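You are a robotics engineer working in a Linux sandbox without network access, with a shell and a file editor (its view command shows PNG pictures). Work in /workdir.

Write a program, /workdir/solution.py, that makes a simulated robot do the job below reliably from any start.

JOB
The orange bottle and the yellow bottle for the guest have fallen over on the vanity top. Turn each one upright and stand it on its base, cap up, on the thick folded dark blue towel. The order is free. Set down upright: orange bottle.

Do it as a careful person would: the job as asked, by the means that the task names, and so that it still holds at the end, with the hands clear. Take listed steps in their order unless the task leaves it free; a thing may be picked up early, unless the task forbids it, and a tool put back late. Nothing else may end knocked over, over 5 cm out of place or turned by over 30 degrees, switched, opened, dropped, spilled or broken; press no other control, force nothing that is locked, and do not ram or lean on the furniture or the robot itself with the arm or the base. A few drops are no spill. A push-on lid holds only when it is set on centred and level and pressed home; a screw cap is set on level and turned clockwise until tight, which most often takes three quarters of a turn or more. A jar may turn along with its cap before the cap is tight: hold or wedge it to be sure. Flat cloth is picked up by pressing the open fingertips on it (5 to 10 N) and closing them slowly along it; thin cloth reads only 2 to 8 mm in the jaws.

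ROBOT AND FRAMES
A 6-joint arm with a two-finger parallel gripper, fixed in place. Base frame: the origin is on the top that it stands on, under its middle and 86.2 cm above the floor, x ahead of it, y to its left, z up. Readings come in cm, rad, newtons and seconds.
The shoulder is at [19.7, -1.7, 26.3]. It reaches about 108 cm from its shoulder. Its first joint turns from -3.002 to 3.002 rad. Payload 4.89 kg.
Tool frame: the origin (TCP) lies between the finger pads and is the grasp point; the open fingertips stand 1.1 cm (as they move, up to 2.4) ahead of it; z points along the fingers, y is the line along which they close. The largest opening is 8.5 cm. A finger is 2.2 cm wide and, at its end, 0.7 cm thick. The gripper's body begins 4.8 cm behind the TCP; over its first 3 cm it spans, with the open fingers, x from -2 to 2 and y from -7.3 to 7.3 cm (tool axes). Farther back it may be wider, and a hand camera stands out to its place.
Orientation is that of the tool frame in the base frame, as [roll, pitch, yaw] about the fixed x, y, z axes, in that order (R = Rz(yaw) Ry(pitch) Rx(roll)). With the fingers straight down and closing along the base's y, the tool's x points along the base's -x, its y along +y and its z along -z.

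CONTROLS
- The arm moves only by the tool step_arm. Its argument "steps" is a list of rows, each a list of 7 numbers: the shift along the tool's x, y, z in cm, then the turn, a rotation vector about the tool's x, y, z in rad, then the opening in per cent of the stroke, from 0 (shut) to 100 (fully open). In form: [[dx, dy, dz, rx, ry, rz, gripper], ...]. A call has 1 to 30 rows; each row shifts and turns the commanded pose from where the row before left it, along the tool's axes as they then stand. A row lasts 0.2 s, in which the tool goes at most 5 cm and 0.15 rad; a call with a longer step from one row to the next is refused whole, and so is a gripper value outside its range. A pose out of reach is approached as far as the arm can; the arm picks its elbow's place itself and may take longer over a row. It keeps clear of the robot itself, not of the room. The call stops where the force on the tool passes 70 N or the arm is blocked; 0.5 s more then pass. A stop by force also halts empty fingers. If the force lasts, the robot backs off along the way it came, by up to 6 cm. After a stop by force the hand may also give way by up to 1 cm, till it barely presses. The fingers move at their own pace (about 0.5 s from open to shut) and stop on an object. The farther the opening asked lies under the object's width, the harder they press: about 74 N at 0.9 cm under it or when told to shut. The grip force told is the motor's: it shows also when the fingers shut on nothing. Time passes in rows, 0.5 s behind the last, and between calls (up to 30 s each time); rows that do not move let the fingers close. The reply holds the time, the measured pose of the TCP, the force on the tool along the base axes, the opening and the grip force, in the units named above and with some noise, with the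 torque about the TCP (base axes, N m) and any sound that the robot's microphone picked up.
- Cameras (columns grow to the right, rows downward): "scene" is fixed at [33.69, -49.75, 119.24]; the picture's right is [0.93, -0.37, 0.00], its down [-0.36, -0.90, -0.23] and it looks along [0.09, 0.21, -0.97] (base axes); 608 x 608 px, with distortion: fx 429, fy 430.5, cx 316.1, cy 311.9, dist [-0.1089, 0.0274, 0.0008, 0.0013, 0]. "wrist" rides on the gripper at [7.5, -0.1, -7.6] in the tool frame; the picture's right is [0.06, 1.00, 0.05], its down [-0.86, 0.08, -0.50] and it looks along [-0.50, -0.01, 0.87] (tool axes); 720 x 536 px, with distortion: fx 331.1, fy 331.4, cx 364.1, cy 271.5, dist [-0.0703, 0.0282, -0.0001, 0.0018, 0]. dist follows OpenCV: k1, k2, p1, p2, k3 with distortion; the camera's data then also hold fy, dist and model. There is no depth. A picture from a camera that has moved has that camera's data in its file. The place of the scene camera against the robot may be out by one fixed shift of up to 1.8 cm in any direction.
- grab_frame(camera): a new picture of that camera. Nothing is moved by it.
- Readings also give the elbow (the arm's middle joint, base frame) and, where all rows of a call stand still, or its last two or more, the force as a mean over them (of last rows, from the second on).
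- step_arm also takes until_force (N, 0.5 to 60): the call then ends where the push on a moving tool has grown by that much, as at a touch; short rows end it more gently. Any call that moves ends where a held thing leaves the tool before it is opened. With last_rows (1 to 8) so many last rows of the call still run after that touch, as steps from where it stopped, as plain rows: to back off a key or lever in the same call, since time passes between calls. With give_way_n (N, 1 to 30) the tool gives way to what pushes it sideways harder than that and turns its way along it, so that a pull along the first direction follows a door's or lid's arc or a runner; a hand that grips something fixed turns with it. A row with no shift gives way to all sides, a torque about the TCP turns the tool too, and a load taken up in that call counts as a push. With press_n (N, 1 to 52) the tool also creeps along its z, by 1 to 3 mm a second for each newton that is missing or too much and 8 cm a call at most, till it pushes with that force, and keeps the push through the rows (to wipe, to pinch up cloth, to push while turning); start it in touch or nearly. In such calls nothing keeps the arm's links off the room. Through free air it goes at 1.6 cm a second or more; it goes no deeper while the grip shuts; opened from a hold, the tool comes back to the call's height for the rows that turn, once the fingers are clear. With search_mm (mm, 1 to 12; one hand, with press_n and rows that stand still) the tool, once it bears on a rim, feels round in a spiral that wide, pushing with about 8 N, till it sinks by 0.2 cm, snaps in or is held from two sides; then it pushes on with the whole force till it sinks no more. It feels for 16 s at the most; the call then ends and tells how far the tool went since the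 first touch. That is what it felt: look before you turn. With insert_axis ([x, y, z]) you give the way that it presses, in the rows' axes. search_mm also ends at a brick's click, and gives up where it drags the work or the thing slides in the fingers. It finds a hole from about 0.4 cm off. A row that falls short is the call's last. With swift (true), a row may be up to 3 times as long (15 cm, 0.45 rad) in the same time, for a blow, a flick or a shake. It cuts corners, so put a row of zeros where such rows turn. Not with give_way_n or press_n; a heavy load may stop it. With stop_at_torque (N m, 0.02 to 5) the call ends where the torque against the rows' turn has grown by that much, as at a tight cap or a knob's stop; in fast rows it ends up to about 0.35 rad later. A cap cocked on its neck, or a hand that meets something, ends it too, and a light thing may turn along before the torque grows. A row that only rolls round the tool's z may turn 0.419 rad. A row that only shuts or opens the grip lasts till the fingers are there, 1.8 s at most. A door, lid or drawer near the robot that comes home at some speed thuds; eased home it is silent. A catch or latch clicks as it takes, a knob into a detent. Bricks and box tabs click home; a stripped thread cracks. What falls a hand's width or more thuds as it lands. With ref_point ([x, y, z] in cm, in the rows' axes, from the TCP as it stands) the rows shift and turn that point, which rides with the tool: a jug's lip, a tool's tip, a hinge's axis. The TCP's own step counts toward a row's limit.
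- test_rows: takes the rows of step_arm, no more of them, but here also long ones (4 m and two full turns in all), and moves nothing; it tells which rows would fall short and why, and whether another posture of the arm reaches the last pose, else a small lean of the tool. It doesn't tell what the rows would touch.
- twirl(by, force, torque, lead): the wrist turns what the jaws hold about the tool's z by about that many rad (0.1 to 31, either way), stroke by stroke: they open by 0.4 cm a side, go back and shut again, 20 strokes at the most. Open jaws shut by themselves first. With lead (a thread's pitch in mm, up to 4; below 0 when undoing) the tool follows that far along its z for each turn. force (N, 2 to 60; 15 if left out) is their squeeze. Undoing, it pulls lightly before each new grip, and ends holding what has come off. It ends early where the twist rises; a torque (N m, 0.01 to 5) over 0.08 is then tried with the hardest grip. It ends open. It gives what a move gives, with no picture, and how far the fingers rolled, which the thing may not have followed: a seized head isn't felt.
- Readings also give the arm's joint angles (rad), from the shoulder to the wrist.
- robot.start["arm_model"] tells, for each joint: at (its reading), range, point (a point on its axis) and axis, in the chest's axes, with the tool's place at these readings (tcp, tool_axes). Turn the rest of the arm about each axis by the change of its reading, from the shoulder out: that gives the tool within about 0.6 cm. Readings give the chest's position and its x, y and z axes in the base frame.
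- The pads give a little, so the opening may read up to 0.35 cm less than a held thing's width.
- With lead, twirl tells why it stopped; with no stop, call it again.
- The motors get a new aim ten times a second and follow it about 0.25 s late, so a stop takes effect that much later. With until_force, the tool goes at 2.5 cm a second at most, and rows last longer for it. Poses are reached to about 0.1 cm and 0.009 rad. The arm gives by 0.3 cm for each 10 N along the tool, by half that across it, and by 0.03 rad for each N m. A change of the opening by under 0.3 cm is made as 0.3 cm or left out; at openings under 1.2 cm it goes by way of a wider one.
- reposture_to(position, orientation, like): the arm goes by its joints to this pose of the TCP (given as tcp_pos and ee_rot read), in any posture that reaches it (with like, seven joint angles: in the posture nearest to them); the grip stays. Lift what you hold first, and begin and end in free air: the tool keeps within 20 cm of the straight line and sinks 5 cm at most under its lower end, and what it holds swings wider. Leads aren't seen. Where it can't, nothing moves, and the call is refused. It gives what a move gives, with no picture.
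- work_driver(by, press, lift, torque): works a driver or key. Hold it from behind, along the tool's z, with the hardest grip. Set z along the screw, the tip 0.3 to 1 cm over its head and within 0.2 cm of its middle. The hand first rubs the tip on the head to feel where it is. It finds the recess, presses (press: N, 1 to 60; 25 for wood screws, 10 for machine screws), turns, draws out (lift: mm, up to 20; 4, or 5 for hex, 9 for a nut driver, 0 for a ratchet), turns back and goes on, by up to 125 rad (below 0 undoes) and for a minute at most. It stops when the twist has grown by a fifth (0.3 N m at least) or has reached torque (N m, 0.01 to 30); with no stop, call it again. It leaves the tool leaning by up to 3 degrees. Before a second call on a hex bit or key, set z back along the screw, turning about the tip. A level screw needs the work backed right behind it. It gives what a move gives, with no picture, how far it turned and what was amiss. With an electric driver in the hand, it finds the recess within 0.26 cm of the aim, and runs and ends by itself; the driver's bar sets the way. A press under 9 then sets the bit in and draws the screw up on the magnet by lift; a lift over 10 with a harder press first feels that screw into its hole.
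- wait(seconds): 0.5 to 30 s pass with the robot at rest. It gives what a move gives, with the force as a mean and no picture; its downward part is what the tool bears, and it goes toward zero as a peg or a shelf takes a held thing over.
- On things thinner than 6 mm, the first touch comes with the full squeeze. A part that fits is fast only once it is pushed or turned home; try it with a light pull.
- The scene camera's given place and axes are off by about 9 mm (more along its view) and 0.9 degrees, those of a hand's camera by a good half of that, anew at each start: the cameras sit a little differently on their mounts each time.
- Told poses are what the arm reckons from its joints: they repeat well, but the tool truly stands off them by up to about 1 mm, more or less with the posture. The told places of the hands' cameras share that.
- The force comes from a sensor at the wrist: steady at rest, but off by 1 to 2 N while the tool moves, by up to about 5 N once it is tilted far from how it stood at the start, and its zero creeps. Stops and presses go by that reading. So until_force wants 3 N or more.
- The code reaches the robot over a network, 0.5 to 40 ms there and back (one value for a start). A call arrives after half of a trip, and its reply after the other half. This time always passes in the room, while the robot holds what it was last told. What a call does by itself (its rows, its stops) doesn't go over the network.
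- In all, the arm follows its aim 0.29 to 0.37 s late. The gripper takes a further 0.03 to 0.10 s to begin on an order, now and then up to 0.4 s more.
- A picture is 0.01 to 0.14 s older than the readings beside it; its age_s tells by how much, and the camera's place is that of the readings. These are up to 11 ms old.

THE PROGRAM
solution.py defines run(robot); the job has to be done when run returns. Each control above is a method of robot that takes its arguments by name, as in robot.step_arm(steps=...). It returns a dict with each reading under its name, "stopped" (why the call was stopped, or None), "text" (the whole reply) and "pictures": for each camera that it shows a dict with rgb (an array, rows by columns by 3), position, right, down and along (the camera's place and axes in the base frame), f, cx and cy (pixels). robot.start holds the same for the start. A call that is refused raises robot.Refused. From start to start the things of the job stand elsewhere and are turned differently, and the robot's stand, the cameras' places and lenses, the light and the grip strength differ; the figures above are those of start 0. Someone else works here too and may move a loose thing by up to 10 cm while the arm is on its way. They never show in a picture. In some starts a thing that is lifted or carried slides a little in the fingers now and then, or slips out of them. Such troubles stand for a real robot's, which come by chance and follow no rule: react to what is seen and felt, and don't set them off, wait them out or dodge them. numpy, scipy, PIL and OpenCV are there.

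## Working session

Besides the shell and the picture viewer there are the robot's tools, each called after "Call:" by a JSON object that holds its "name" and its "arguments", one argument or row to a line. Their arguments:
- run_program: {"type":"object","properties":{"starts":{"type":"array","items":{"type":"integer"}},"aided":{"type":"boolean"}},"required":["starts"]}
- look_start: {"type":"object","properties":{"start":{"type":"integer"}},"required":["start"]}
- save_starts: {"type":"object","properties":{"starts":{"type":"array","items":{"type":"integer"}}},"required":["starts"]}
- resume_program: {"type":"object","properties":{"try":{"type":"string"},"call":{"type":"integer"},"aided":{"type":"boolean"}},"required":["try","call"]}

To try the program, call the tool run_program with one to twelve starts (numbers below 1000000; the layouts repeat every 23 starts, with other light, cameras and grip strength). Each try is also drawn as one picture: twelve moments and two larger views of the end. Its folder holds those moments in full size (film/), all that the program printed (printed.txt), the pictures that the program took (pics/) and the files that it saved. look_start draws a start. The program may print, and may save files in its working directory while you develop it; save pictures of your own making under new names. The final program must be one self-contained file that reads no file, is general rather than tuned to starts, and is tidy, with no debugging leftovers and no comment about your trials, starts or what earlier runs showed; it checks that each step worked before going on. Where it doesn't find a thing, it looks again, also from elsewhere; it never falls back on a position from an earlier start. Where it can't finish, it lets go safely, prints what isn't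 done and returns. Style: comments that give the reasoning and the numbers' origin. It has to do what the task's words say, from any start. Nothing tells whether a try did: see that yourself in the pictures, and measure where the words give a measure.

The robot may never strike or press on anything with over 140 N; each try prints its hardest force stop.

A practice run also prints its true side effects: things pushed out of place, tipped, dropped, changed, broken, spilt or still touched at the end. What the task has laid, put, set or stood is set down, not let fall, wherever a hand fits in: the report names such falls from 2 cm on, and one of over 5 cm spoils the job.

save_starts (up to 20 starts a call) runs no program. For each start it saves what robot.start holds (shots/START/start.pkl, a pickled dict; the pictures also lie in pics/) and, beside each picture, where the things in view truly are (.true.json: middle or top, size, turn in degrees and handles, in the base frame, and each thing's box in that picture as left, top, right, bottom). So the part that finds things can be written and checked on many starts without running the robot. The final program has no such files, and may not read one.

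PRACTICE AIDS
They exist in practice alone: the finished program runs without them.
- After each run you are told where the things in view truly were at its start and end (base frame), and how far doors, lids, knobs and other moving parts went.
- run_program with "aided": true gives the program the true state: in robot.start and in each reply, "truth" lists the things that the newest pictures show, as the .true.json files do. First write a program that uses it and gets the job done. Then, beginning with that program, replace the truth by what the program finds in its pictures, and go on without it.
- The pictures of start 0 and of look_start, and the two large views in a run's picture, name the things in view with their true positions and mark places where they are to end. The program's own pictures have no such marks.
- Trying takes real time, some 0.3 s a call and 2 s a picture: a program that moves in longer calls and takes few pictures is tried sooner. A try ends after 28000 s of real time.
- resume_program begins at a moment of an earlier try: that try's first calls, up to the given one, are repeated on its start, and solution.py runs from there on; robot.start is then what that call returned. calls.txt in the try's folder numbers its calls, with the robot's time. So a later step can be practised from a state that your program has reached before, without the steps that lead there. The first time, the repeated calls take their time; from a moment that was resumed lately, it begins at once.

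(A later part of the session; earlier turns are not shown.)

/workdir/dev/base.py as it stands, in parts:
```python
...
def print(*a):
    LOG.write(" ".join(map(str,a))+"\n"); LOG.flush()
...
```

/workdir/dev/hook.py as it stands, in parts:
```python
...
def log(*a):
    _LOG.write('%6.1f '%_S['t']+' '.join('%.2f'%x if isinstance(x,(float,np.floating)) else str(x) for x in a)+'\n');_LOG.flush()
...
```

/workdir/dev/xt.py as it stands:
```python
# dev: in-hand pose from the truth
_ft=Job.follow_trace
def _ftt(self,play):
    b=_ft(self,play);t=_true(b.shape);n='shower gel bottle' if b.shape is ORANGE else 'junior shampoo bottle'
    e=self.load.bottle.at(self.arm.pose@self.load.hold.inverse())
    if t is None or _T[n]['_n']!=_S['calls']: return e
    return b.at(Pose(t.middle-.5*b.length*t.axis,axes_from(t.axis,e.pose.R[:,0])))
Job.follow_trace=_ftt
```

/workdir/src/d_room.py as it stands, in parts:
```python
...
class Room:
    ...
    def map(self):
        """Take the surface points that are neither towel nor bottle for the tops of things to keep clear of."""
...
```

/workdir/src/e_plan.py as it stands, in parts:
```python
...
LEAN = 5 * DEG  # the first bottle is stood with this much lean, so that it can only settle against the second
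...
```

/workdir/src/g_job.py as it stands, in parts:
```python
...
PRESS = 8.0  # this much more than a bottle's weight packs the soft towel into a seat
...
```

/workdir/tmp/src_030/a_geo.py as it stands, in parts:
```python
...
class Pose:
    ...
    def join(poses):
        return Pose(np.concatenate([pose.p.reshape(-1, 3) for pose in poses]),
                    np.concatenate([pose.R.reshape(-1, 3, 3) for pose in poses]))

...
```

Call:
{"name": "run_program", "arguments": {
  "starts": [14,2,4,5,10,11,12,13],
  "aided": true
}}

```text
start 14: the program ran to its end; ended at 284 s after 181 calls; force stops 0; side effects: shower gel was dropped, not set down; picture: runs/032_start14/film.png
truly, at the start (base frame, cm): shower gel bottle middle [59.3, 16.6, 1.2], turned 92.0 degrees; folded hand towel middle [40.1, 6.5, 1.6]; junior shampoo bottle middle [102.0, 37.9, 17.7], turned -175.0 degrees
truly, at the end (base frame, cm): shower gel bottle middle [27.7, -2.7, 2.9], turned -66.0 degrees; folded hand towel middle [40.0, 6.4, 1.2]; junior shampoo bottle middle [56.3, 9.5, 9.1], turned -11.0 degrees; junior shampoo bottle flip lid middle [56.3, 9.4, 19.8], turned to -0.0 degrees (shut 0.0, open 150.0); scrubbing brush middle [83.6, 25.2, 3.4], turned -75.0 degrees; face cloth middle [41.5, 40.2, -0.6], its own corners [[54.4, 56.4, -0.8], [25.5, 53.8, -0.5], [28.6, 24.0, -0.7], [58.0, 27.7, -0.5]], 100% lying open
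truly, parts that move: junior shampoo bottle flip lid turns from 0 (shut) to 150 (open) degrees: -0 at the start, -0 to -0 on the way, -0 at the end; right mirror door turns from 0 (shut) to 105 (open) degrees: 0 at the start, 0 to 0 on the way, 0 at the end; shower gel bottle flip lid turns from 0 (shut) to 150 (open) degrees: 0 at the start, 0 to 0 on the way, -0 at the end; top left vanity drawer slides from 0 (shut) to 647 (open) mm: 0 at the start, 0 to 0 on the way, 0 at the end; top right vanity drawer slides from 0 (shut) to 647 (open) mm: 0 at the start, 0 to 0 on the way, 0 at the end; hair dryer switch slides from 0 (shut) to 19 (open) mm: -0 at the start, -0 to -0 on the way, -0 at the end; toothbrush button slides from 0 (shut) to 2 (open) mm: -0 at the start, -0 to -0 on the way, -0 at the end; spray bottle trigger turns from 0 (shut) to 20 (open) degrees: -0 at the start, -0 to -0 on the way, -0 at the end
on.py", line 1306, in watch
    self.travel(watch_pose(self.room, eye, target, twist))
    ~~~~~~~~~~~^^^^^^^^^^^^^^^^^^^^^^^^^^^^^^^^^^^^^^^^^^^
  File "solution.py", line 1298, in travel
    raise Trouble("there is no clear way for the hand")
<run_path>.Trouble: there is no clear way for the hand

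start 2: the program ran to its end; ended at 293 s after 183 calls; force stops 0; side effects: none; picture: runs/032_start2/film.png
truly, at the start (base frame, cm): shower gel bottle middle [58.0, 18.3, 1.7], turned -68.0 degrees; folded hand towel middle [38.9, 0.6, 1.9]; junior shampoo bottle middle [100.4, 35.1, 18.7], turned -174.0 degrees; bath salts lid middle [29.4, 59.0, 7.9], turned 143.0 degrees; left mirror door middle [22.6, 53.3, 69.2], turned to 0.0 degrees (shut 0.0, open 105.0); spray bottle middle [4.3, 51.6, 13.8], turned 76.0 degrees; measuring jug middle [8.1, 29.8, 7.1], turned 60.0 degrees; lid middle [15.9, 58.7, 4.4], turned 4.0 degrees; bath salts jar middle [29.4, 59.0, 3.8], turned 143.0 degrees; face cloth middle [38.4, 36.4, -0.4], its own corners [[51.7, 53.6, -0.4], [21.9, 50.1, -0.3], [25.4, 19.6, -0.4], [55.6, 23.8, -0.3]], 100% lying open; body butter jar middle [15.9, 58.7, 1.9], turned 4.0 degrees
truly, at the end (base frame, cm): shower gel bottle middle [40.2, -3.0, 12.0], turned 103.0 degrees; folded hand towel middle [38.9, 0.7, 1.5]; junior shampoo bottle middle [38.7, 3.1, 12.9], turned 13.0 degrees; junior shampoo bottle flip lid middle [38.8, 1.9, 24.2], turned to -0.0 degrees (shut 0.0, open 150.0); shower gel bottle flip lid middle [40.3, -3.3, 22.2], turned to -0.0 degrees (shut 0.0, open 150.0); measuring jug middle [8.1, 29.8, 7.1], turned 60.0 degrees; face cloth middle [38.4, 36.4, -0.4], its own corners [[51.7, 53.6, -0.4], [21.9, 50.1, -0.3], [25.4, 19.6, -0.4], [55.6, 23.8, -0.3]], 100% lying open
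truly, parts that move: left mirror door turns from 0 (shut) to 105 (open) degrees: 0 at the start, 0 to 0 on the way, 0 at the end; junior shampoo bottle flip lid turns from 0 (shut) to 150 (open) degrees: -0 at the start, -0 to -0 on the way, -0 at the end; cream cleanser flip lid turns from 0 (shut) to 150 (open) degrees: -0 at the start, -0 to -0 on the way, -0 at the end; shower gel bottle flip lid turns from 0 (shut) to 150 (open) degrees: 0 at the start, 0 to 0 on the way, -0 at the end; hair dryer switch slides from 0 (shut) to 19 (open) mm: -0 at the start, -0 to -0 on the way, -0 at the end; toothbrush button slides from 0 (shut) to 2 (open) mm: -0 at the start, -0 to -0 on the way, -0 at the end; top left vanity drawer slides from 0 (shut) to 663 (open) mm: 0 at the start, 0 to 0 on the way, 0 at the end

start 4: the program ran to its end; ended at 269 s after 176 calls; force stops 0; side effects: none; picture: runs/032_start4/film.png
truly, at the start (base frame, cm): shower gel bottle middle [40.4, 12.0, 2.6], turned 97.0 degrees; folded hand towel middle [36.5, -0.8, 2.0]; junior shampoo bottle middle [87.2, 26.9, 16.0], turned -179.0 degrees; soap pump middle [59.4, 39.0, 17.0], slid to -0.0 (shut 0.0, open 1.2); left mirror door middle [20.0, 49.3, 61.7], turned to 0.0 degrees (shut 0.0, open 105.0); right mirror door middle [56.2, 50.1, 61.7], turned to 0.0 degrees (shut 0.0, open 105.0); bath salts lid middle [30.3, 55.1, 7.3], turned -179.0 degrees; face cloth middle [32.7, 33.2, 0.0], its own corners [[45.6, 47.1, 0.4], [19.3, 46.6, 0.1], [19.9, 19.4, -0.1], [46.8, 21.0, 0.1]], 100% lying open; soap dispenser middle [58.7, 38.0, 7.1], turned -36.0 degrees; bath salts jar middle [30.3, 55.1, 3.7], turned -179.0 degrees; shower gel bottle flip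 lid middle [32.3, 10.8, 2.6], turned to 0.0 degrees (shut 0.0, open 150.0); wide-tooth comb middle [50.8, 47.1, 0.0], turned -177.0 degrees; measuring jug middle [8.7, 25.2, 6.6], turned 17.0 degrees; lid middle [16.6, 52.8, 4.3], turned 1.0 degrees; teaspoon middle [46.5, 57.4, 0.3], turned -168.0 degrees
truly, at the end (base frame, cm): shower gel bottle middle [40.0, -0.7, 10.4], turned -179.0 degrees; folded hand towel middle [36.5, -0.8, 1.7]; junior shampoo bottle middle [34.9, -0.6, 11.1], turned 91.0 degrees; junior shampoo bottle flip lid middle [36.1, -0.5, 20.2], turned to -0.0 degrees (shut 0.0, open 150.0); shower gel bottle flip lid middle [40.3, -0.6, 18.6], turned to -0.0 degrees (shut 0.0, open 150.0)
truly, parts that move: soap pump slides from 0 (shut) to 12 (open) mm: -0 at the start, -0 to -0 on the way, -0 at the end; left mirror door turns from 0 (shut) to 105 (open) degrees: 0 at the start, 0 to 0 on the way, 0 at the end; right mirror door turns from 0 (shut) to 105 (open) degrees: 0 at the start, 0 to 0 on the way, 0 at the end; shower gel bottle flip lid turns from 0 (shut) to 150 (open) degrees: 0 at the start, 0 to 0 on the way, -0 at the end; junior shampoo bottle flip lid turns from 0 (shut) to 150 (open) degrees: -0 at the start, -0 to -0 on the way, -0 at the end; hair dryer switch slides from 0 (shut) to 17 (open) mm: -0 at the start, -0 to -0 on the way, -0 at the end; toothbrush button slides from 0 (shut) to 1 (open) mm: -0 at the start, -0 to -0 on the way, -0 at the end; top left vanity drawer slides from 0 (shut) to 587 (open) mm: 0 at the start, 0 to 0 on the way, 0 at the end

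start 5: the program ran to its end; ended at 244 s after 162 calls; force stops 0; side effects: none; picture: runs/032_start5/film.png
truly, at the start (base frame, cm): shower gel bottle middle [57.2, 17.1, 2.6], turned 96.0 degrees; folded hand towel middle [37.0, 4.3, 1.8]; junior shampoo bottle middle [88.8, 31.7, 16.1], turned -175.0 degrees; left mirror door middle [21.6, 49.4, 60.3], turned to 0.0 degrees (shut 0.0, open 105.0); spray bottle middle [5.7, 48.4, 12.1], turned 75.0 degrees; measuring jug middle [11.5, 27.6, 6.3], turned 17.0 degrees; bath salts lid middle [34.1, 56.9, 7.0], turned -135.0 degrees; lid middle [-8.5, 49.1, 18.4], turned 5.0 degrees; lid middle [17.2, 57.2, 4.0], turned 13.0 degrees; face cloth middle [35.2, 34.3, -0.2], its own corners [[46.8, 48.7, 0.6], [21.7, 46.8, -0.1], [23.2, 20.2, -0.2], [49.5, 23.0, -0.1]], 100% lying open; bath salts jar middle [34.1, 56.9, 3.5], turned -135.0 degrees; body butter jar middle [17.2, 57.2, 1.8], turned 13.0 degrees; right mirror door middle [57.0, 52.4, 60.3], turned to 0.0 degrees (shut 0.0, open 105.0); rubber duck middle [-1.6, 34.6, 3.0], turned -35.0 degrees; mouthwash bottle middle [-8.5, 49.1, 9.5], turned 5.0 degrees
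truly, at the end (base frame, cm): shower gel bottle middle [40.1, 3.6, 10.3], turned 170.0 degrees; folded hand towel middle [37.0, 4.3, 1.5]; junior shampoo bottle middle [35.0, 5.3, 11.1], turned -101.0 degrees; junior shampoo bottle flip lid middle [36.0, 5.5, 20.6], turned to -0.0 degrees (shut 0.0, open 150.0); shower gel bottle flip lid middle [40.1, 3.6, 18.9], turned to -0.0 degrees (shut 0.0, open 150.0); measuring jug middle [11.5, 27.6, 6.3], turned 17.0 degrees; face cloth middle [35.2, 34.3, -0.2], its own corners [[46.8, 48.7, 0.6], [21.7, 46.8, -0.1], [23.2, 20.2, -0.2], [49.5, 23.0, -0.1]], 100% lying open; left mirror door middle [21.6, 49.4, 60.3], turned to 0.0 degrees (shut 0.0, open 105.0); bath salts lid middle [34.1, 56.9, 7.0], turned -135.0 degrees; top left vanity drawer middle [39.1, 22.1, -11.6], slid to 0.0 (shut 0.0, open 57.6); spray bottle middle [5.7, 48.4, 12.1], turned 75.0 degrees
truly, parts that move: left mirror door turns from 0 (shut) to 105 (open) degrees: 0 at the start, 0 to 0 on the way, 0 at the end; right mirror door turns from 0 (shut) to 105 (open) degrees: 0 at the start, 0 to 0 on the way, 0 at the end; junior shampoo bottle flip lid turns from 0 (shut) to 150 (open) degrees: -0 at the start, -0 to -0 on the way, -0 at the end; cream cleanser flip lid turns from 0 (shut) to 150 (open) degrees: -0 at the start, -0 to -0 on the way, -0 at the end; hair dryer switch slides from 0 (shut) to 17 (open) mm: -0 at the start, -0 to -0 on the way, -0 at the end; shower gel bottle flip lid turns from 0 (shut) to 150 (open) degrees: 0 at the start, 0 to 0 on the way, -0 at the end; top left vanity drawer slides from 0 (shut) to 576 (open) mm: 0 at the start, 0 to 0 on the way, 0 at the end; top right vanity drawer slides from 0 (shut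) to 576 (open) mm: 0 at the start, 0 to 0 on the way, 0 at the end

start 10: the program ran to its end; ended at 345 s after 229 calls; force stops 0; side effects: shower gel on the floor; shower gel was dropped, not set down; picture: runs/032_start10/film.png
truly, at the start (base frame, cm): shower gel bottle middle [56.7, 5.3, 3.2], turned 86.0 degrees; folded hand towel middle [36.3, -4.5, 2.1]; junior shampoo bottle middle [98.9, 15.5, 18.9], turned 175.0 degrees; shower gel bottle flip lid middle [46.3, 5.6, 3.2], turned to 0.0 degrees (shut 0.0, open 150.0); toilet roll middle [64.3, 23.9, 4.5], turned 112.0 degrees; face cloth middle [40.0, 28.7, -0.2], its own corners [[55.6, 42.3, -0.4], [26.8, 44.9, -0.1], [24.4, 15.1, -0.2], [53.9, 13.5, -0.1]], 100% lying open; scrubbing brush middle [77.5, 6.5, 3.8], turned -88.0 degrees
truly, at the end (base frame, cm): shower gel bottle middle [46.9, -47.3, -87.0], turned -36.0 degrees; folded hand towel middle [36.3, -4.6, 1.5]; junior shampoo bottle middle [41.6, -12.8, 13.3], turned 104.0 degrees; junior shampoo bottle flip lid middle [41.6, -12.8, 24.9], turned to -0.0 degrees (shut 0.0, open 150.0); face cloth middle [40.0, 28.7, -0.2], its own corners [[55.6, 42.3, -0.4], [26.8, 44.9, -0.1], [24.4, 15.1, -0.2], [53.9, 13.5, -0.1]], 100% lying open; toilet roll middle [64.3, 23.9, 4.5], turned 112.0 degrees; measuring jug middle [14.3, 23.9, 7.0], turned 64.0 degrees
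truly, parts that move: shower gel bottle flip lid turns from 0 (shut) to 150 (open) degrees: 0 at the start, 0 to 0 on the way, -0 at the end; junior shampoo bottle flip lid turns from 0 (shut) to 150 (open) degrees: -0 at the start, -0 to -0 on the way, -0 at the end; top left vanity drawer slides from 0 (shut) to 645 (open) mm: 0 at the start, 0 to 0 on the way, 0 at the end; second left vanity drawer slides from 0 (shut) to 645 (open) mm: -0 at the start, -0 to -0 on the way, -0 at the end; hair dryer switch slides from 0 (shut) to 19 (open) mm: -0 at the start, -0 to -0 on the way, -0 at the end; top right vanity drawer slides from 0 (shut) to 645 (open) mm: 0 at the start, 0 to 0 on the way, 0 at the end; toothbrush button slides from 0 (shut) to 2 (open) mm: -0 at the start, -0 to -0 on the way, -0 at the end; spray bottle trigger turns from 0 (shut) to 20 (open) degrees: -0 at the start, -0 to -0 on the way, -0 at the end

start 11: the program ran to its end; ended at 465 s after 304 calls; force stops 1, the hardest at 89 N; side effects: spare shampoo tipped; picture: runs/032_start11/film.png
truly, at the start (base frame, cm): shower gel bottle middle [59.9, 1.9, 1.5], turned 85.0 degrees; folded hand towel middle [35.6, 0.5, 1.7]; junior shampoo bottle middle [95.4, 18.0, 18.6], turned 178.0 degrees; shower gel bottle flip lid middle [49.5, 2.8, 1.5], turned to 0.0 degrees (shut 0.0, open 150.0); toilet roll middle [65.1, 24.4, 4.4], turned 68.0 degrees
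truly, at the end (base frame, cm): shower gel bottle middle [50.8, -12.4, 9.0], turned -120.0 degrees; folded hand towel middle [35.5, 0.3, 1.2]; junior shampoo bottle middle [39.3, 25.4, 2.0], turned -167.0 degrees; shower gel bottle flip lid middle [50.7, -12.4, 19.5], turned to -0.0 degrees (shut 0.0, open 150.0); junior shampoo bottle flip lid middle [36.6, 36.6, 2.1], turned to -0.0 degrees (shut 0.0, open 150.0); face cloth middle [35.7, 29.8, -0.6], its own corners [[50.5, 43.8, -0.7], [21.2, 44.6, -0.4], [21.7, 14.5, -0.6], [51.2, 16.7, -0.4]], 98% lying open; left mirror door middle [23.0, 47.3, 67.6], turned to 0.0 degrees (shut 0.0, open 105.0); toilet roll middle [65.1, 24.4, 4.4], turned 68.0 degrees; bath salts lid middle [31.3, 52.4, 7.5], turned -169.0 degrees
truly, parts that move: shower gel bottle flip lid turns from 0 (shut) to 150 (open) degrees: 0 at the start, 0 to 0 on the way, -0 at the end; junior shampoo bottle flip lid turns from 0 (shut) to 150 (open) degrees: -0 at the start, -0 to -0 on the way, -0 at the end; hair dryer switch slides from 0 (shut) to 19 (open) mm: -0 at the start, -0 to -0 on the way, -0 at the end; toothbrush button slides from 0 (shut) to 2 (open) mm: -0 at the start, -0 to -0 on the way, -0 at the end; spray bottle trigger turns from 0 (shut) to 20 (open) degrees: -0 at the start, -0 to -0 on the way, -0 at the end; left mirror door turns from 0 (shut) to 105 (open) degrees: 0 at the start, 0 to 0 on the way, 0 at the end; top left vanity drawer slides from 0 (shut) to 648 (open) mm: 0 at the start, 0 to 0 on the way, 0 at the end; second left vanity drawer slides from 0 (shut) to 648 (open) mm: 0 at the start, 0 to 0 on the way, 0 at the end

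start 12: the program ran to its end; ended at 456 s after 300 calls; force stops 0; side effects: shower gel was dropped, not set down; picture: runs/032_start12/film.png
truly, at the start (base frame, cm): shower gel bottle middle [46.4, -46.8, 1.2], turned 45.0 degrees; folded hand towel middle [23.8, -24.9, 1.7]; junior shampoo bottle middle [84.6, -66.1, 17.5], turned 129.0 degrees; spray bottle trigger middle [45.0, 19.6, 22.5], turned to -0.0 degrees (shut 0.0, open 20.0); left mirror door middle [59.4, 6.8, 66.6], turned to 0.0 degrees (shut 0.0, open 105.0); measuring jug middle [29.1, 5.1, 6.6], turned -64.0 degrees; face cloth middle [53.7, -14.8, -0.6], its own corners [[74.6, -17.0, 0.0], [56.3, 5.8, -0.5], [33.3, -12.9, -0.6], [52.3, -35.3, -0.4]], 100% lying open; spray bottle middle [48.6, 20.9, 13.1], turned 19.0 degrees; bath salts lid middle [72.0, -1.4, 7.4], turned 139.0 degrees
truly, at the end (base frame, cm): shower gel bottle middle [61.0, -15.3, 1.8], turned -67.0 degrees; folded hand towel middle [23.8, -25.0, 1.3]; junior shampoo bottle middle [38.4, -40.9, 9.1], turned -97.0 degrees; junior shampoo bottle flip lid middle [38.4, -40.9, 19.6], turned to -0.0 degrees (shut 0.0, open 150.0); box of gauze pads middle [64.2, -39.5, 4.6], turned 140.0 degrees; scrubbing brush middle [62.8, -56.2, 3.5], turned -141.0 degrees; shower gel bottle flip lid middle [52.2, -19.0, 1.8], turned to 0.0 degrees (shut 0.0, open 150.0); face cloth middle [53.6, -14.9, -0.6], its own corners [[74.6, -17.0, 0.0], [56.2, 5.7, -0.5], [33.3, -12.9, -0.6], [52.2, -35.3, -0.4]], 100% lying open; wide-tooth comb middle [78.1, -21.5, -0.5], turned 131.0 degrees
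truly, parts that move: spray bottle trigger turns from 0 (shut) to 20 (open) degrees: -0 at the start, -0 to -0 on the way, -0 at the end; left mirror door turns from 0 (shut) to 105 (open) degrees: 0 at the start, 0 to 0 on the way, 0 at the end; junior shampoo bottle flip lid turns from 0 (shut) to 150 (open) degrees: -0 at the start, -0 to -0 on the way, -0 at the end; right mirror door turns from 0 (shut) to 105 (open) degrees: 0 at the start, 0 to 0 on the way, 0 at the end; shower gel bottle flip lid turns from 0 (shut) to 150 (open) degrees: 0 at the start, 0 to 0 on the way, 0 at the end; hair dryer switch slides from 0 (shut) to 19 (open) mm: -0 at the start, -0 to -0 on the way, -0 at the end; toothbrush button slides from 0 (shut) to 2 (open) mm: -0 at the start, -0 to -0 on the way, -0 at the end; top left vanity drawer slides from 0 (shut) to 639 (open) mm: 0 at the start, 0 to 0 on the way, 0 at the end

start 13: the program ran to its end; ended at 325 s after 201 calls; force stops 0; side effects: spare shampoo tipped; picture: runs/032_start13/film.png
truly, at the start (base frame, cm): shower gel bottle middle [58.4, 10.3, 2.5], turned 92.0 degrees; folded hand towel middle [47.8, -4.5, 1.7]; junior shampoo bottle middle [98.3, 25.2, 17.8], turned -178.0 degrees
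truly, at the end (base frame, cm): shower gel bottle middle [66.7, 2.8, 8.2], turned 39.0 degrees; folded hand towel middle [47.8, -5.0, 1.6]; junior shampoo bottle middle [78.6, 2.5, 1.3], turned -60.0 degrees; shower gel bottle flip lid middle [66.7, 2.8, 18.0], turned to -0.0 degrees (shut 0.0, open 150.0); junior shampoo bottle flip lid middle [87.9, 7.9, 1.3], turned to 0.0 degrees (shut 0.0, open 150.0); scrubbing brush middle [75.7, 14.4, 3.5], turned -97.0 degrees; hair dryer middle [94.9, 32.0, 2.2], turned -178.0 degrees; toilet roll middle [66.7, 26.9, 4.1], turned -168.0 degrees
truly, parts that move: junior shampoo bottle flip lid turns from 0 (shut) to 150 (open) degrees: -0 at the start, -0 to -0 on the way, 0 at the end; hair dryer switch slides from 0 (shut) to 19 (open) mm: -0 at the start, -0 to -0 on the way, -0 at the end; shower gel bottle flip lid turns from 0 (shut) to 150 (open) degrees: 0 at the start, 0 to 0 on the way, -0 at the end; toothbrush button slides from 0 (shut) to 2 (open) mm: -0 at the start, -0 to -0 on the way, -0 at the end; right mirror door turns from 0 (shut) to 105 (open) degrees: 0 at the start, 0 to 0 on the way, 0 at the end
on.py", line 1306, in watch
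    self.travel(watch_pose(self.room, eye, target, twist))
    ~~~~~~~~~~~^^^^^^^^^^^^^^^^^^^^^^^^^^^^^^^^^^^^^^^^^^^
  File "solution.py", line 1298, in travel
    raise Trouble("there is no clear way for the hand")
<run_path>.Trouble: there is no clear way for the hand
```

```bash
cd /workdir
cat > dev/ew.py <<'E'
import sys,re
# very compact: true leans (wide,thin) at each trace, tilt changes, troubles
for d in sys.argv[1:]:
    out=[];last={}
    for l in open('runs/%s/log.txt'%d):
        t=l[:6].strip()
        if '    #' in l:
            cur={k:int(v) for k,v in re.findall(r' ([sj])(\d+)',l.split('q [')[1])}
            ch=['%s%d'%('OY'[k=='j'],v) for k,v in cur.items() if abs(v-last.get(k,v))>=3 and not(v>80 and last[k]>80)]
            m=re.search(r'#(\d+) (\w+) (\d+).* w (\S+)',l)
            if ch: out.append('[#%s%s w%.1f %s]'%(m[1],m[2][0],float(m[4]),' '.join(ch)))
            if 'left the' in l: out.append('LEFT')
            last.update({k:v for k,v in cur.items() if k not in last or abs(v-last[k])>=3})
        elif '!!' in l:
            m=re.search(r"!! (\S+) (.*)",l)
            if m[1].startswith(('stand','look','surv','put')): out.append('!!%s %s'%(t,m[2][8:75]))
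        elif 'follow_trace' in l or 'in_hand' in l:
            m=re.search(r'true(\S+)',l);out.append(m[1] if m else '?')
        elif 'choose' in l: out.append('\n %s '%t+re.sub(r'\s+',' ',l[l.index('cost')+5:]).split('yaw')[0])
        elif 'DONE' in l: out.append(l.split()[1]+' OK')
        elif 'look_round' in l: out.append('LOOK')
        elif l.strip()=='None': out.append('None')
        elif 'NOTE' in l: out.append(l[l.index('NOTE')+5:].strip())
    print('==',d,' '.join(out))
E
python dev/ew.py 032_start{2,4,5,14,10,12,11,13}
```

```text
== 032_start2 
 38.1 0.15 tilt10.0 h0.420 s0.40 cam+1 w 6.85 uv [ 10.44 -19.52]  90 [#44s w6.9 O1] (0.0,0.0) (0.0,0.0) stand_on_top OK 
 94.0 0.95 tilt35.0 h0.720 s0.00 cam+1 w 4.60 uv [3.63 0.66]  (0.0,0.0) [#71s w5.1 Y32] [#72s w5.0 Y6] (0.1,6.1) (0.1,5.6) (-0.6,4.1) (-0.6,4.1) (-0.7,4.1) LOOK stand_first OK 
 174.3 0.04 tilt15.0 h0.720 s0.00 cam+1 w 4.14 uv [-3.13 -1.33]  (-1.2,0.2) !!195.5 'the orange bottle slid in the fingers and was put back') LOOK 
 219.0 0.04 tilt10.0 h0.720 s0.00 cam+1 w 4.19 uv [-3.18 -1.34]  (0.0,0.0) (0.0,0.0) (2.3,0.0) (0.0,0.0) (1.8,0.1) (1.8,0.3) (1.7,0.4) LOOK stand_second OK
== 032_start4 
 35.2 1.10 tilt10.0 h0.420 s0.00 cam+1 w 3.33 uv [17.25 24. ]  90 [#44s w3.4 O0] (0.0,0.0) (0.0,0.0) stand_on_top OK 
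 87.2 0.69 tilt30.0 h0.720 s0.00 cam-1 w 3.71 uv [-3.06 0.11]  (0.0,0.0) [#70s w3.8 Y5] (0.6,5.0) (-1.2,5.0) (0.7,5.0) (0.7,5.0) (0.6,5.0) LOOK stand_first OK 
 163.9 0.02 tilt10.0 h0.720 s0.00 cam+1 w 3.31 uv [2.88 0.2 ]  !!180.0 'the orange bottle has slipped out of the fingers') LOOK 
 202.1 0.02 tilt10.0 h0.720 s0.00 cam+1 w 3.36 uv [2.93 0.19]  (-0.6,0.2) (1.4,0.0) (-0.7,0.7) (2.1,0.7) (2.1,0.8) (2.1,0.7) LOOK stand_second OK
== 032_start5 
 38.3 0.13 tilt20.0 h0.420 s0.40 cam+1 w 3.49 uv [-20.47 -15.06]  90 [#44s w3.6 O0] (0.0,0.0) (0.0,0.0) stand_on_top OK 
 89.2 0.66 tilt30.0 h0.720 s0.00 cam-1 w 3.90 uv [ 3.15 -0.44]  (0.0,0.6) [#71s w4.0 Y5] (-0.0,-5.5) (0.4,-4.8) (-0.2,-4.9) (-0.7,-4.9) (-0.2,-5.0) LOOK stand_first OK 
 175.5 0.02 tilt10.0 h0.720 s0.00 cam+1 w 3.47 uv [-3.01 0.71]  (-0.7,0.1) (0.0,0.0) (0.0,0.0) (0.0,0.0) (0.0,0.0) (0.0,0.0) LOOK None stand_second OKTraceback (most recent call last):
  File "/workdir/dev/ew.py", line 19, in <module>
    elif 'choose' in l: out.append('\n %s '%t+re.sub(r'\s+',' ',l[l.index('cost')+5:]).split('yaw')[0])
                                                                  ~~~~~~~^^^^^^^^
ValueError: substring not found
```

```bash
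cd /workdir && sed -i "s/elif 'choose' in l:/elif ' choose ' in l and 'cost' in l:/; s/elif 'look_round' in l:/elif ' look_round ' in l and 'table' in l:/" dev/ew.py; python dev/ew.py 032_start{14,10,12,11,13}; tail -12 runs/032_start14/log.txt | cut -c1-150
```

```text
== 032_start14 
 34.9 0.42 tilt10.0 h0.420 s0.40 cam+1 w 6.45 uv [ 9.98 -20.37]  90 [#44s w6.5 O0] (0.0,0.0) (0.0,0.0) stand_on_top OK 
 86.8 0.86 tilt35.0 h0.720 s0.00 cam+1 w 4.36 uv [ 3.5 -0.33]  (-0.5,-0.1) [#71s w4.8 Y4] (0.0,4.9) (0.0,4.9) (-0.0,5.4) (-0.0,5.4) (-0.2,5.4) LOOK stand_first OK 
 165.9 0.07 tilt20.0 h0.720 s0.00 cam+1 w 3.90 uv [-3.55 -0.64]  (0.0,0.0) (0.1,1.2) (-0.6,-0.5) [#127s w4.3 Y8] [#131s w4.7 O3 Y11] (-3.5,1.0) (-3.5,1.0) (-3.5,1.0) LOOK stand_second OK 
 236.1 1.57 tilt15.0 h0.720 s1.20 cam+1 w 4.34 uv [ 2.84 -16.07]  [#160s w4.8 O100] (-1.9,11.3) [#165s w4.8 Y1] (-0.5,0.5) (0.0,0.0) stand_on_top OK !!281.1 'no way was found to move the yellow bottle') !!284.5 'there is no clear way for the hand')
== 032_start10 
 34.0 0.03 tilt10.0 h0.420 s0.40 cam+1 w 4.27 uv [-17.46 -16.44]  90 [#44s w4.4 O0] (0.0,0.0) (-0.3,-0.5) stand_on_top OK 
 85.2 0.64 tilt20.0 h0.720 s0.40 cam-1 w 4.74 uv [3.75 0.51]  (0.0,0.0) [#70s w4.9 Y6] (-0.0,4.5) (0.4,5.1) (-0.6,5.4) (-0.6,5.4) (-0.7,5.4) LOOK stand_first OK 
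 159.6 0.03 tilt0.0 h0.720 s0.40 cam+1 w 4.26 uv [-3.9 0.29]  (0.2,0.5) (-0.4,-0.7) (0.4,0.6) [#129s w5.1 O6 Y12] (5.9,-1.5) (6.0,-1.3) (6.0,-1.2) LOOK stand_second OK 
 223.9 2.67 tilt15.0 h0.720 s1.60 cam+1 w 4.74 uv [-19.17 -3.29]  [#158s w5.5 O99] (-3.7,13.8) [#163s w5.5 Y1] (-0.0,-0.5) [#167s w5.4 O12] [#168w w5.4 O90] (0.0,1.5) stand_on_top OK 
 274.6 0.10 tilt15.0 h0.720 s0.40 cam+1 w 4.73 uv [-7.56 6.36]  (0.0,0.0) (0.0,0.0) (0.0,0.0) (0.0,0.0) (0.0,0.0) (0.0,0.0) LOOK None stand_second OK
== 032_start12 
 37.1 0.10 tilt10.0 h0.420 s0.40 cam+1 w 6.34 uv [-23.98 -8.04]  !!65.5 'the orange bottle has slipped out of the fingers') LOOK 
 85.4 0.09 tilt10.0 h0.420 s0.40 cam+1 w 6.35 uv [-23.86 -8.3 ]  90 [#68s w6.4 O21] (0.5,-20.2) [#71s w6.4 O0] (-0.1,0.6) !!121.5 'the hand ended 7.2 cm short of its goal (stopped in row 4: the arm LOOK 
 143.6 0.58 tilt20.0 h0.720 s0.00 cam-1 w 4.28 uv [ 3.42 -0.58]  (-0.3,-0.4) [#106s w4.4 Y16] [#107s w4.4 Y5] (0.1,5.7) (-0.7,4.9) (-1.3,6.3) (-1.1,6.3) (-1.2,6.3) LOOK stand_first OK 
 227.1 0.04 tilt15.0 h0.720 s0.00 cam+1 w 3.87 uv [-3.61 0.29]  !!245.1 'the orange bottle has slipped out of the fingers') [#163s w8.5 O89] [#164s w8.5 Y99] LOOK 
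 266.3 0.09 tilt30.0 h0.420 s0.40 cam+1 w 6.35 uv [-28.35 1.58]  89 [#188s w6.4 O0] (0.4,0.8) (-0.2,0.6) stand_on_top OK 
 307.2 0.04 tilt15.0 h0.720 s0.00 cam+1 w 3.83 uv [-3.57 0.28]  !!324.5 'the orange bottle has slipped out of the fingers') LOOK 
 345.9 0.04 tilt15.0 h0.720 s0.00 cam+1 w 3.88 uv [-3.62 0.29]  (-0.2,0.6) (0.0,0.0) (0.0,0.0) [#251s w4.6 O3] (-2.8,-1.0) (-3.3,-2.8) (-3.0,-3.8) LOOK stand_second OK 
 411.0 4.88 tilt50.0 h0.480 s1.60 cam-1 w 7.62 uv [-20.59 -5.54]  94 [#285s w7.7 O89 Y19] [#286s w7.7 Y1] (-0.5,-0.1) (0.1,-0.5) stand_on_top OK
== 032_start11 
 34.4 0.12 tilt10.0 h0.420 s0.00 cam+1 w 6.98 uv [-22.5 2. ]  90 [#44s w7.1 O0] (-0.4,0.4) (0.0,0.0) stand_on_top OK 
 87.9 0.69 tilt30.0 h0.720 s0.00 cam-1 w 4.72 uv [ 3.71 -0.62]  (0.0,-0.5) [#70s w4.8 Y17] [#71s w4.8 Y5] (-0.1,-4.6) (0.1,-5.1) [#96s w5.3 Y8] (4.5,-5.7) (4.1,-6.6) (3.7,-6.8) LOOK stand_first OK 
 175.3 0.05 tilt15.0 h0.720 s0.00 cam+1 w 4.23 uv [-3.57 -0.49]  [#120s w8.5 O14] !!180.0 'the hand ended 5.2 cm short of its goal (stopped in row 15: the fo [#121s w8.5 O11] [#122s w8.5 O1] LOOK 
 201.4 0.06 tilt15.0 h0.720 s0.00 cam+1 w 4.29 uv [-3.64 -0.47]  (0.4,0.4) (-0.7,0.4) (0.5,0.1) [#159s w5.0 O5 Y14] (-4.9,-0.6) (-4.9,-0.6) (-4.9,-0.6) LOOK stand_second OK 
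 270.2 2.30 tilt50.0 h0.720 s1.60 cam+1 w 4.72 uv [-19.16 -2.8 ]  [#188s w5.1 O97] (5.7,-13.5) [#193s w5.0 Y1] (-0.5,0.0) (0.0,0.5) stand_on_top OK 
 317.7 0.33 tilt40.0 h0.720 s0.40 cam+1 w 4.76 uv [-6.65 -6.23]  (0.0,0.0) (0.4,0.3) (0.0,0.0) (3.3,0.4) (3.3,0.4) (3.3,0.7) LOOK stand_second OK 
 388.4 1.15 tilt30.0 h0.420 s0.80 cam+1 w 7.06 uv [-15.5 12.25]  [#266s w7.0 Y89] 96 [#271s w7.0 O16] [#272s w7.0 O0] (0.0,0.0) (0.4,0.4) stand_on_top OK 
 435.6 0.26 tilt0.0 h0.720 s0.80 cam+1 w 4.72 uv [3.78 0.16]  !!442.8 'the yellow bottle is not where it was') LOOK
== 032_start13 
 38.0 0.76 tilt10.0 h0.420 s0.40 cam+1 w 3.96 uv [22.25 4.5 ]  91 !!67.7 'the orange bottle slid in the fingers and was put back') LOOK 
 89.5 0.81 tilt20.0 h0.420 s0.80 cam+1 w 4.00 uv [20.91 2.46]  !!104.4 'the orange bottle has slipped out of the fingers') LOOK 
 126.7 1.19 tilt10.0 h0.420 s0.80 cam+1 w 6.56 uv [19. 6.72]  90 [#94s w6.6 O0] (0.0,0.0) (0.0,0.0) stand_on_top OK 
 170.0 0.60 tilt20.0 h0.720 s0.00 cam-1 w 4.37 uv [-3.43 0.89]  (0.0,0.5) !!194.2 'the yellow bottle slid in the fingers and was put back') LOOK 
 213.3 0.62 tilt25.0 h0.720 s0.00 cam-1 w 4.39 uv [-3.54 0.15]  (0.0,0.5) !!233.2 'the yellow bottle slid in the fingers and was put back') LOOK 
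 252.2 0.62 tilt25.0 h0.720 s0.00 cam-1 w 4.40 uv [-3.55 0.15]  (-0.5,0.1) !!274.0 'the yellow bottle slid in the fingers and was put back') [#173s w8.5 Y7] [#174s w8.5 Y90] LOOK 
 293.7 1.86 tilt40.0 h0.420 s0.00 cam-1 w 7.75 uv [27. -1.28]  90 [#198s w8.1 Y42] [#199s w0.0 Y90] LEFT !!320.2 'the hand ended 6.0 cm short of its goal (stopped in row 8: the hel !!324.6 'there is no clear way for the hand')
    try: r=f(self,*a,**k)
           ~^^^^^^^^^^^^^
  File "solution.py", line 1332, in look_round
    views = [self.watch(eye, target) for eye in eyes]
             ~~~~~~~~~~^^^^^^^^^^^^^
  File "solution.py", line 1306, in watch
    self.travel(watch_pose(self.room, eye, target, twist))
    ~~~~~~~~~~~^^^^^^^^^^^^^^^^^^^^^^^^^^^^^^^^^^^^^^^^^^^
  File "solution.py", line 1298, in travel
    raise Trouble("there is no clear way for the hand")
<run_path>.Trouble: there is no clear way for the hand
```

```bash
cd /workdir && cat > dev/ec.py <<'E'
import sys,re
# calls a..b of a run
for a in sys.argv[1:]:
    d,r=a.split(':');lo,hi=map(int,r.split('-'));on=False;print('==',d)
    for l in open('runs/%s/log.txt'%d):
        m=re.search(r'    #(\d+)',l)
        if m: on=lo<=int(m[1])<=hi
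        if on and 'snap' not in l: print(re.sub(r'\s+',' ',re.sub(r"q \[.*?\]|\{'seconds.*?\}|'until_force': |,",'',l[6:])).replace('step_arm','st').replace('wait 0','w')[:140])
E
python dev/ec.py 032_start14:121-135 032_start10:117-133 032_start12:155-164 032_start11:119-121 032_start13:166-174
```

```text
== 032_start14
 #121 w [41.34 -0.87 23.28] F [-1.27 1.11 -1.05] w 4.28 23.60 s0 j5 
 follow_trace tilt19.9 h0.718 s-0.01 cam+1 o(41-119) lean 0.4 L 18.2 | err(-0.10.10.0) ax(-0.2-0.8) yaw-1 true(0.11.2) L 18.2 
 #123 st 5 [41.14 1.31 23.34] F [-0.6 1.1 -0.9] w 4.28 23.70 s1 j5 
 #124 w [41.14 1.31 23.33] F [-0.74 1.13 -0.9] w 4.28 23.20 s1 j5 
 follow_trace tilt19.8 h0.717 s0.00 cam+1 o(41119) lean 0.2 L 18.2 | err(-0.1-0.10.1) ax(0.40.5) yaw-0 true(-0.6-0.5) L 18.2 
 #126 w [41.14 1.31 23.33] F [-0.72 1.13 -0.87] w 4.28 23.60 s1 j5 
 #127 st 30 {11.18} [41.01 2.97 14.61] F [-0.5 -0.6 7.7] w 4.28 23.60 s1 j8 stopped in row 27: the force on the tool changed by as much as w
 #128 w [41.01 2.97 14.61] F [-0.34 -0.59 7.67] w 4.28 23.70 s1 j8 
 #129 st 3 [40.97 3.0 14.97] F [-0.9 -0.1 2.5] w 4.28 23.50 s1 j8 
 #130 w [40.97 3.0 14.97] F [-1.07 -0.28 2.28] w 4.28 23.70 s1 j8 
 #131 st 3 [40.97 2.97 14.97] F [-1.2 0.67 1.95] w 4.72 0.00 s3 j11 
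 #132 w [40.97 2.97 14.97] F [-1.31 0.77 2.02] w 4.72 0.00 s3 j11 
 follow_trace tilt20.2 h0.722 s0.06 cam+1 o(41311) lean 0.5 L 18.2 | err(0.8-0.0-0.2) ax(3.9-1.3) yaw-1 true(-3.51.0) L 18.2 
 #134 st 3 [40.97 2.97 14.97] F [-1.33 0.98 2.04] w 5.33 0.00 s3 j11 
 #135 w [40.97 2.97 14.97] F [-1.36 1.0 2.02] w 5.33 0.10 s3 j11 
 follow_trace tilt20.2 h0.722 s0.06 cam+1 o(41311) lean 0.5 L 18.2 | err(0.8-0.0-0.2) ax(3.9-1.3) yaw-1 true(-3.51.0) L 18.2 
== 032_start10
 #118 st 15 [44.5 -6.94 24.8] F [2.9 6.6 -1.5] w 4.64 46.20 s1 j5 
 #119 w [44.51 -6.94 24.81] F [2.76 6.54 -1.63] w 4.64 45.70 s1 j5 
 follow_trace tilt-0.0 h0.728 s0.77 cam+1 o(44-720) lean 0.3 L 19.8 | err(-0.0-0.0-0.1) ax(0.20.6) yaw2 true(-0.4-0.7) L 19.8 
 #121 st 5 [42.52 -6.5 24.89] F [3.1 5.6 -2.7] w 4.64 46.30 s0 j5 
 #122 w [42.51 -6.51 24.89] F [3.6 5.6 -2.18] w 4.64 46.40 s0 j5 
 follow_trace tilt-1.4 h0.733 s0.74 cam+1 o(42-620) lean 1.3 L 19.8 | err(0.20.1-0.2) ax(-1.7-0.7) yaw2 true(0.40.6) L 19.8 
 #124 w [42.51 -6.51 24.89] F [3.61 5.62 -2.17] w 4.64 46.40 s0 j5 
 #125 st 30 {10.59} [40.87 -5.92 16.26] F [3.3 5.3 5.9] w 4.64 46.60 s1 j5 stopped in row 27: the force on the tool changed by as much as wa
 #126 w [40.87 -5.92 16.26] F [3.43 5.41 5.84] w 4.64 46.50 s1 j5 
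 #127 st 3 [40.8 -5.89 16.72] F [3.5 5.9 0.9] w 4.64 45.80 s1 j5 
 #128 w [40.8 -5.89 16.72] F [3.46 5.86 0.54] w 4.64 46.40 s1 j5 
 #129 st 3 [40.81 -5.89 16.72] F [3.04 5.88 0.12] w 5.08 0.00 s6 j12 
 #130 w [40.81 -5.89 16.72] F [2.94 5.88 0.09] w 5.08 0.10 s6 j12 
 follow_trace tilt4.2 h0.732 s-1.38 cam+1 o(42-612) lean 3.9 L 19.8 | err(0.4-0.0-0.3) ax(-2.11.5) yaw1 true(5.9-1.5) L 19.8 
 #132 st 3 [40.81 -5.89 16.72] F [2.88 5.92 0.14] w 5.68 0.10 s6 j12 
 #133 w [40.81 -5.89 16.72] F [2.89 5.93 0.14] w 5.68 0.00 s6 j12 
 follow_trace tilt5.0 h0.719 s-1.50 cam+1 o(42-612) lean 4.9 L 19.8 | err(0.4-0.1-0.1) ax(-1.3-0.1) yaw3 true(6.0-1.3) L 19.8 
== 032_start12
 #155 w [50.06 -44.54 14.05] F [-1.33 1.42 -1.13] w 8.52 0.00 s0 j6 
 confirm o(42-438) lean 0.2 L 17.8 | err(0.00.1-0.2) ax(0.10.2) yaw-1 true(0.00.0) L 18.0 
 #157 st 26 {7} [42.4 -42.8 11.81] F [-1.3 0.8 -2.1] w 8.52 0.00 s0 j6 
 #158 w [42.42 -42.79 11.82] F [-1.25 0.75 -1.91] w 8.52 0.00 s0 j6 
 #159 st 3 [42.43 -42.79 11.83] F [-1.09 1.05 -1.5] w 4.20 86.90 s0 j6 
 close_on 10 tilt15.3 h0.721 s-0.04 cam+1 o(42-438) lean 0.3 L 17.8 | err(-0.1-0.0-0.2) ax(0.1-0.2) yaw-1 true(-0.10.6) L 18.0 
 #161 st 7 [42.47 -42.8 15.84] F [-1.2 1.6 -2.7] w 4.20 87.50 s0 j6 
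 #162 w [42.47 -42.8 15.82] F [-1.09 1.49 -2.65] w 4.20 87.60 s0 j6 
 !! stand_second Trouble('the orange bottle has slipped out of the fingers') 
 #163 st 3 [42.47 -42.8 15.82] F [-1.08 1.51 -1.73] w 8.52 0.20 s89 j7 
 #164 st 14 {10} [50.05 -44.54 17.91] F [-2.1 1.3 -0.9] w 8.52 0.10 s89 j99 
== 032_start11
 #120 st 15 [60.58 0.81 19.48] F [1.5 1.4 0.5] w 8.51 0.10 s14 j8 stopped in row 15: the force on the tool passed its limit at 89 N (the rea
 !! stand_second Trouble('the hand ended 5.2 cm short of its goal (stopped in row 15: the force on the tool passed its limit at 89 N (the re
 #121 st 3 [60.55 0.78 19.72] F [1.82 1.12 0.49] w 8.51 0.00 s11 j8 
== 032_start13
 #166 w [99.88 24.96 22.49] F [3.07 0.8 -2.36] w 8.48 0.10 s0 j0 
 #167 st 3 [99.85 24.97 22.53] F [2.8 0.6 -2.17] w 4.51 41.90 s0 j0 
 close_on 15 tilt24.4 h0.725 s-0.04 cam-1 y(1002518) lean 0.0 L 20.2 | err(-0.1-0.00.2) ax(-0.00.0) yaw-0 true(0.00.0) L 20.5 
 #169 st 7 [99.82 24.98 26.43] F [3.3 0.5 -6.7] w 4.40 42.00 s0 j0 
 #170 w [99.83 24.98 26.45] F [3.34 0.56 -6.73] w 4.40 42.10 s0 j1 
 follow_trace tilt32.1 h0.704 s-0.67 cam-1 y(1002522) lean 7.6 L 20.2 | err(0.1-0.12.6) ax(-7.0-0.1) yaw-1 true(-0.50.1) L 20.5 
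 #172 st 27 {4.370000000000001} [99.93 24.92 24.63] F [4.0 0.7 -4.0] w 4.40 42.60 s0 j0 stopped in row 16: the force on the tool changed by 
 !! stand_first Trouble('the yellow bottle slid in the fingers and was put back') 
 #173 st 3 [99.83 24.94 24.6] F [3.67 0.97 -3.02] w 8.51 0.20 s0 j7 
 #174 st 10 {10} [92.68 24.22 27.96] F [3.8 1.5 -1.9] w 8.51 0.10 s0 j90 
```

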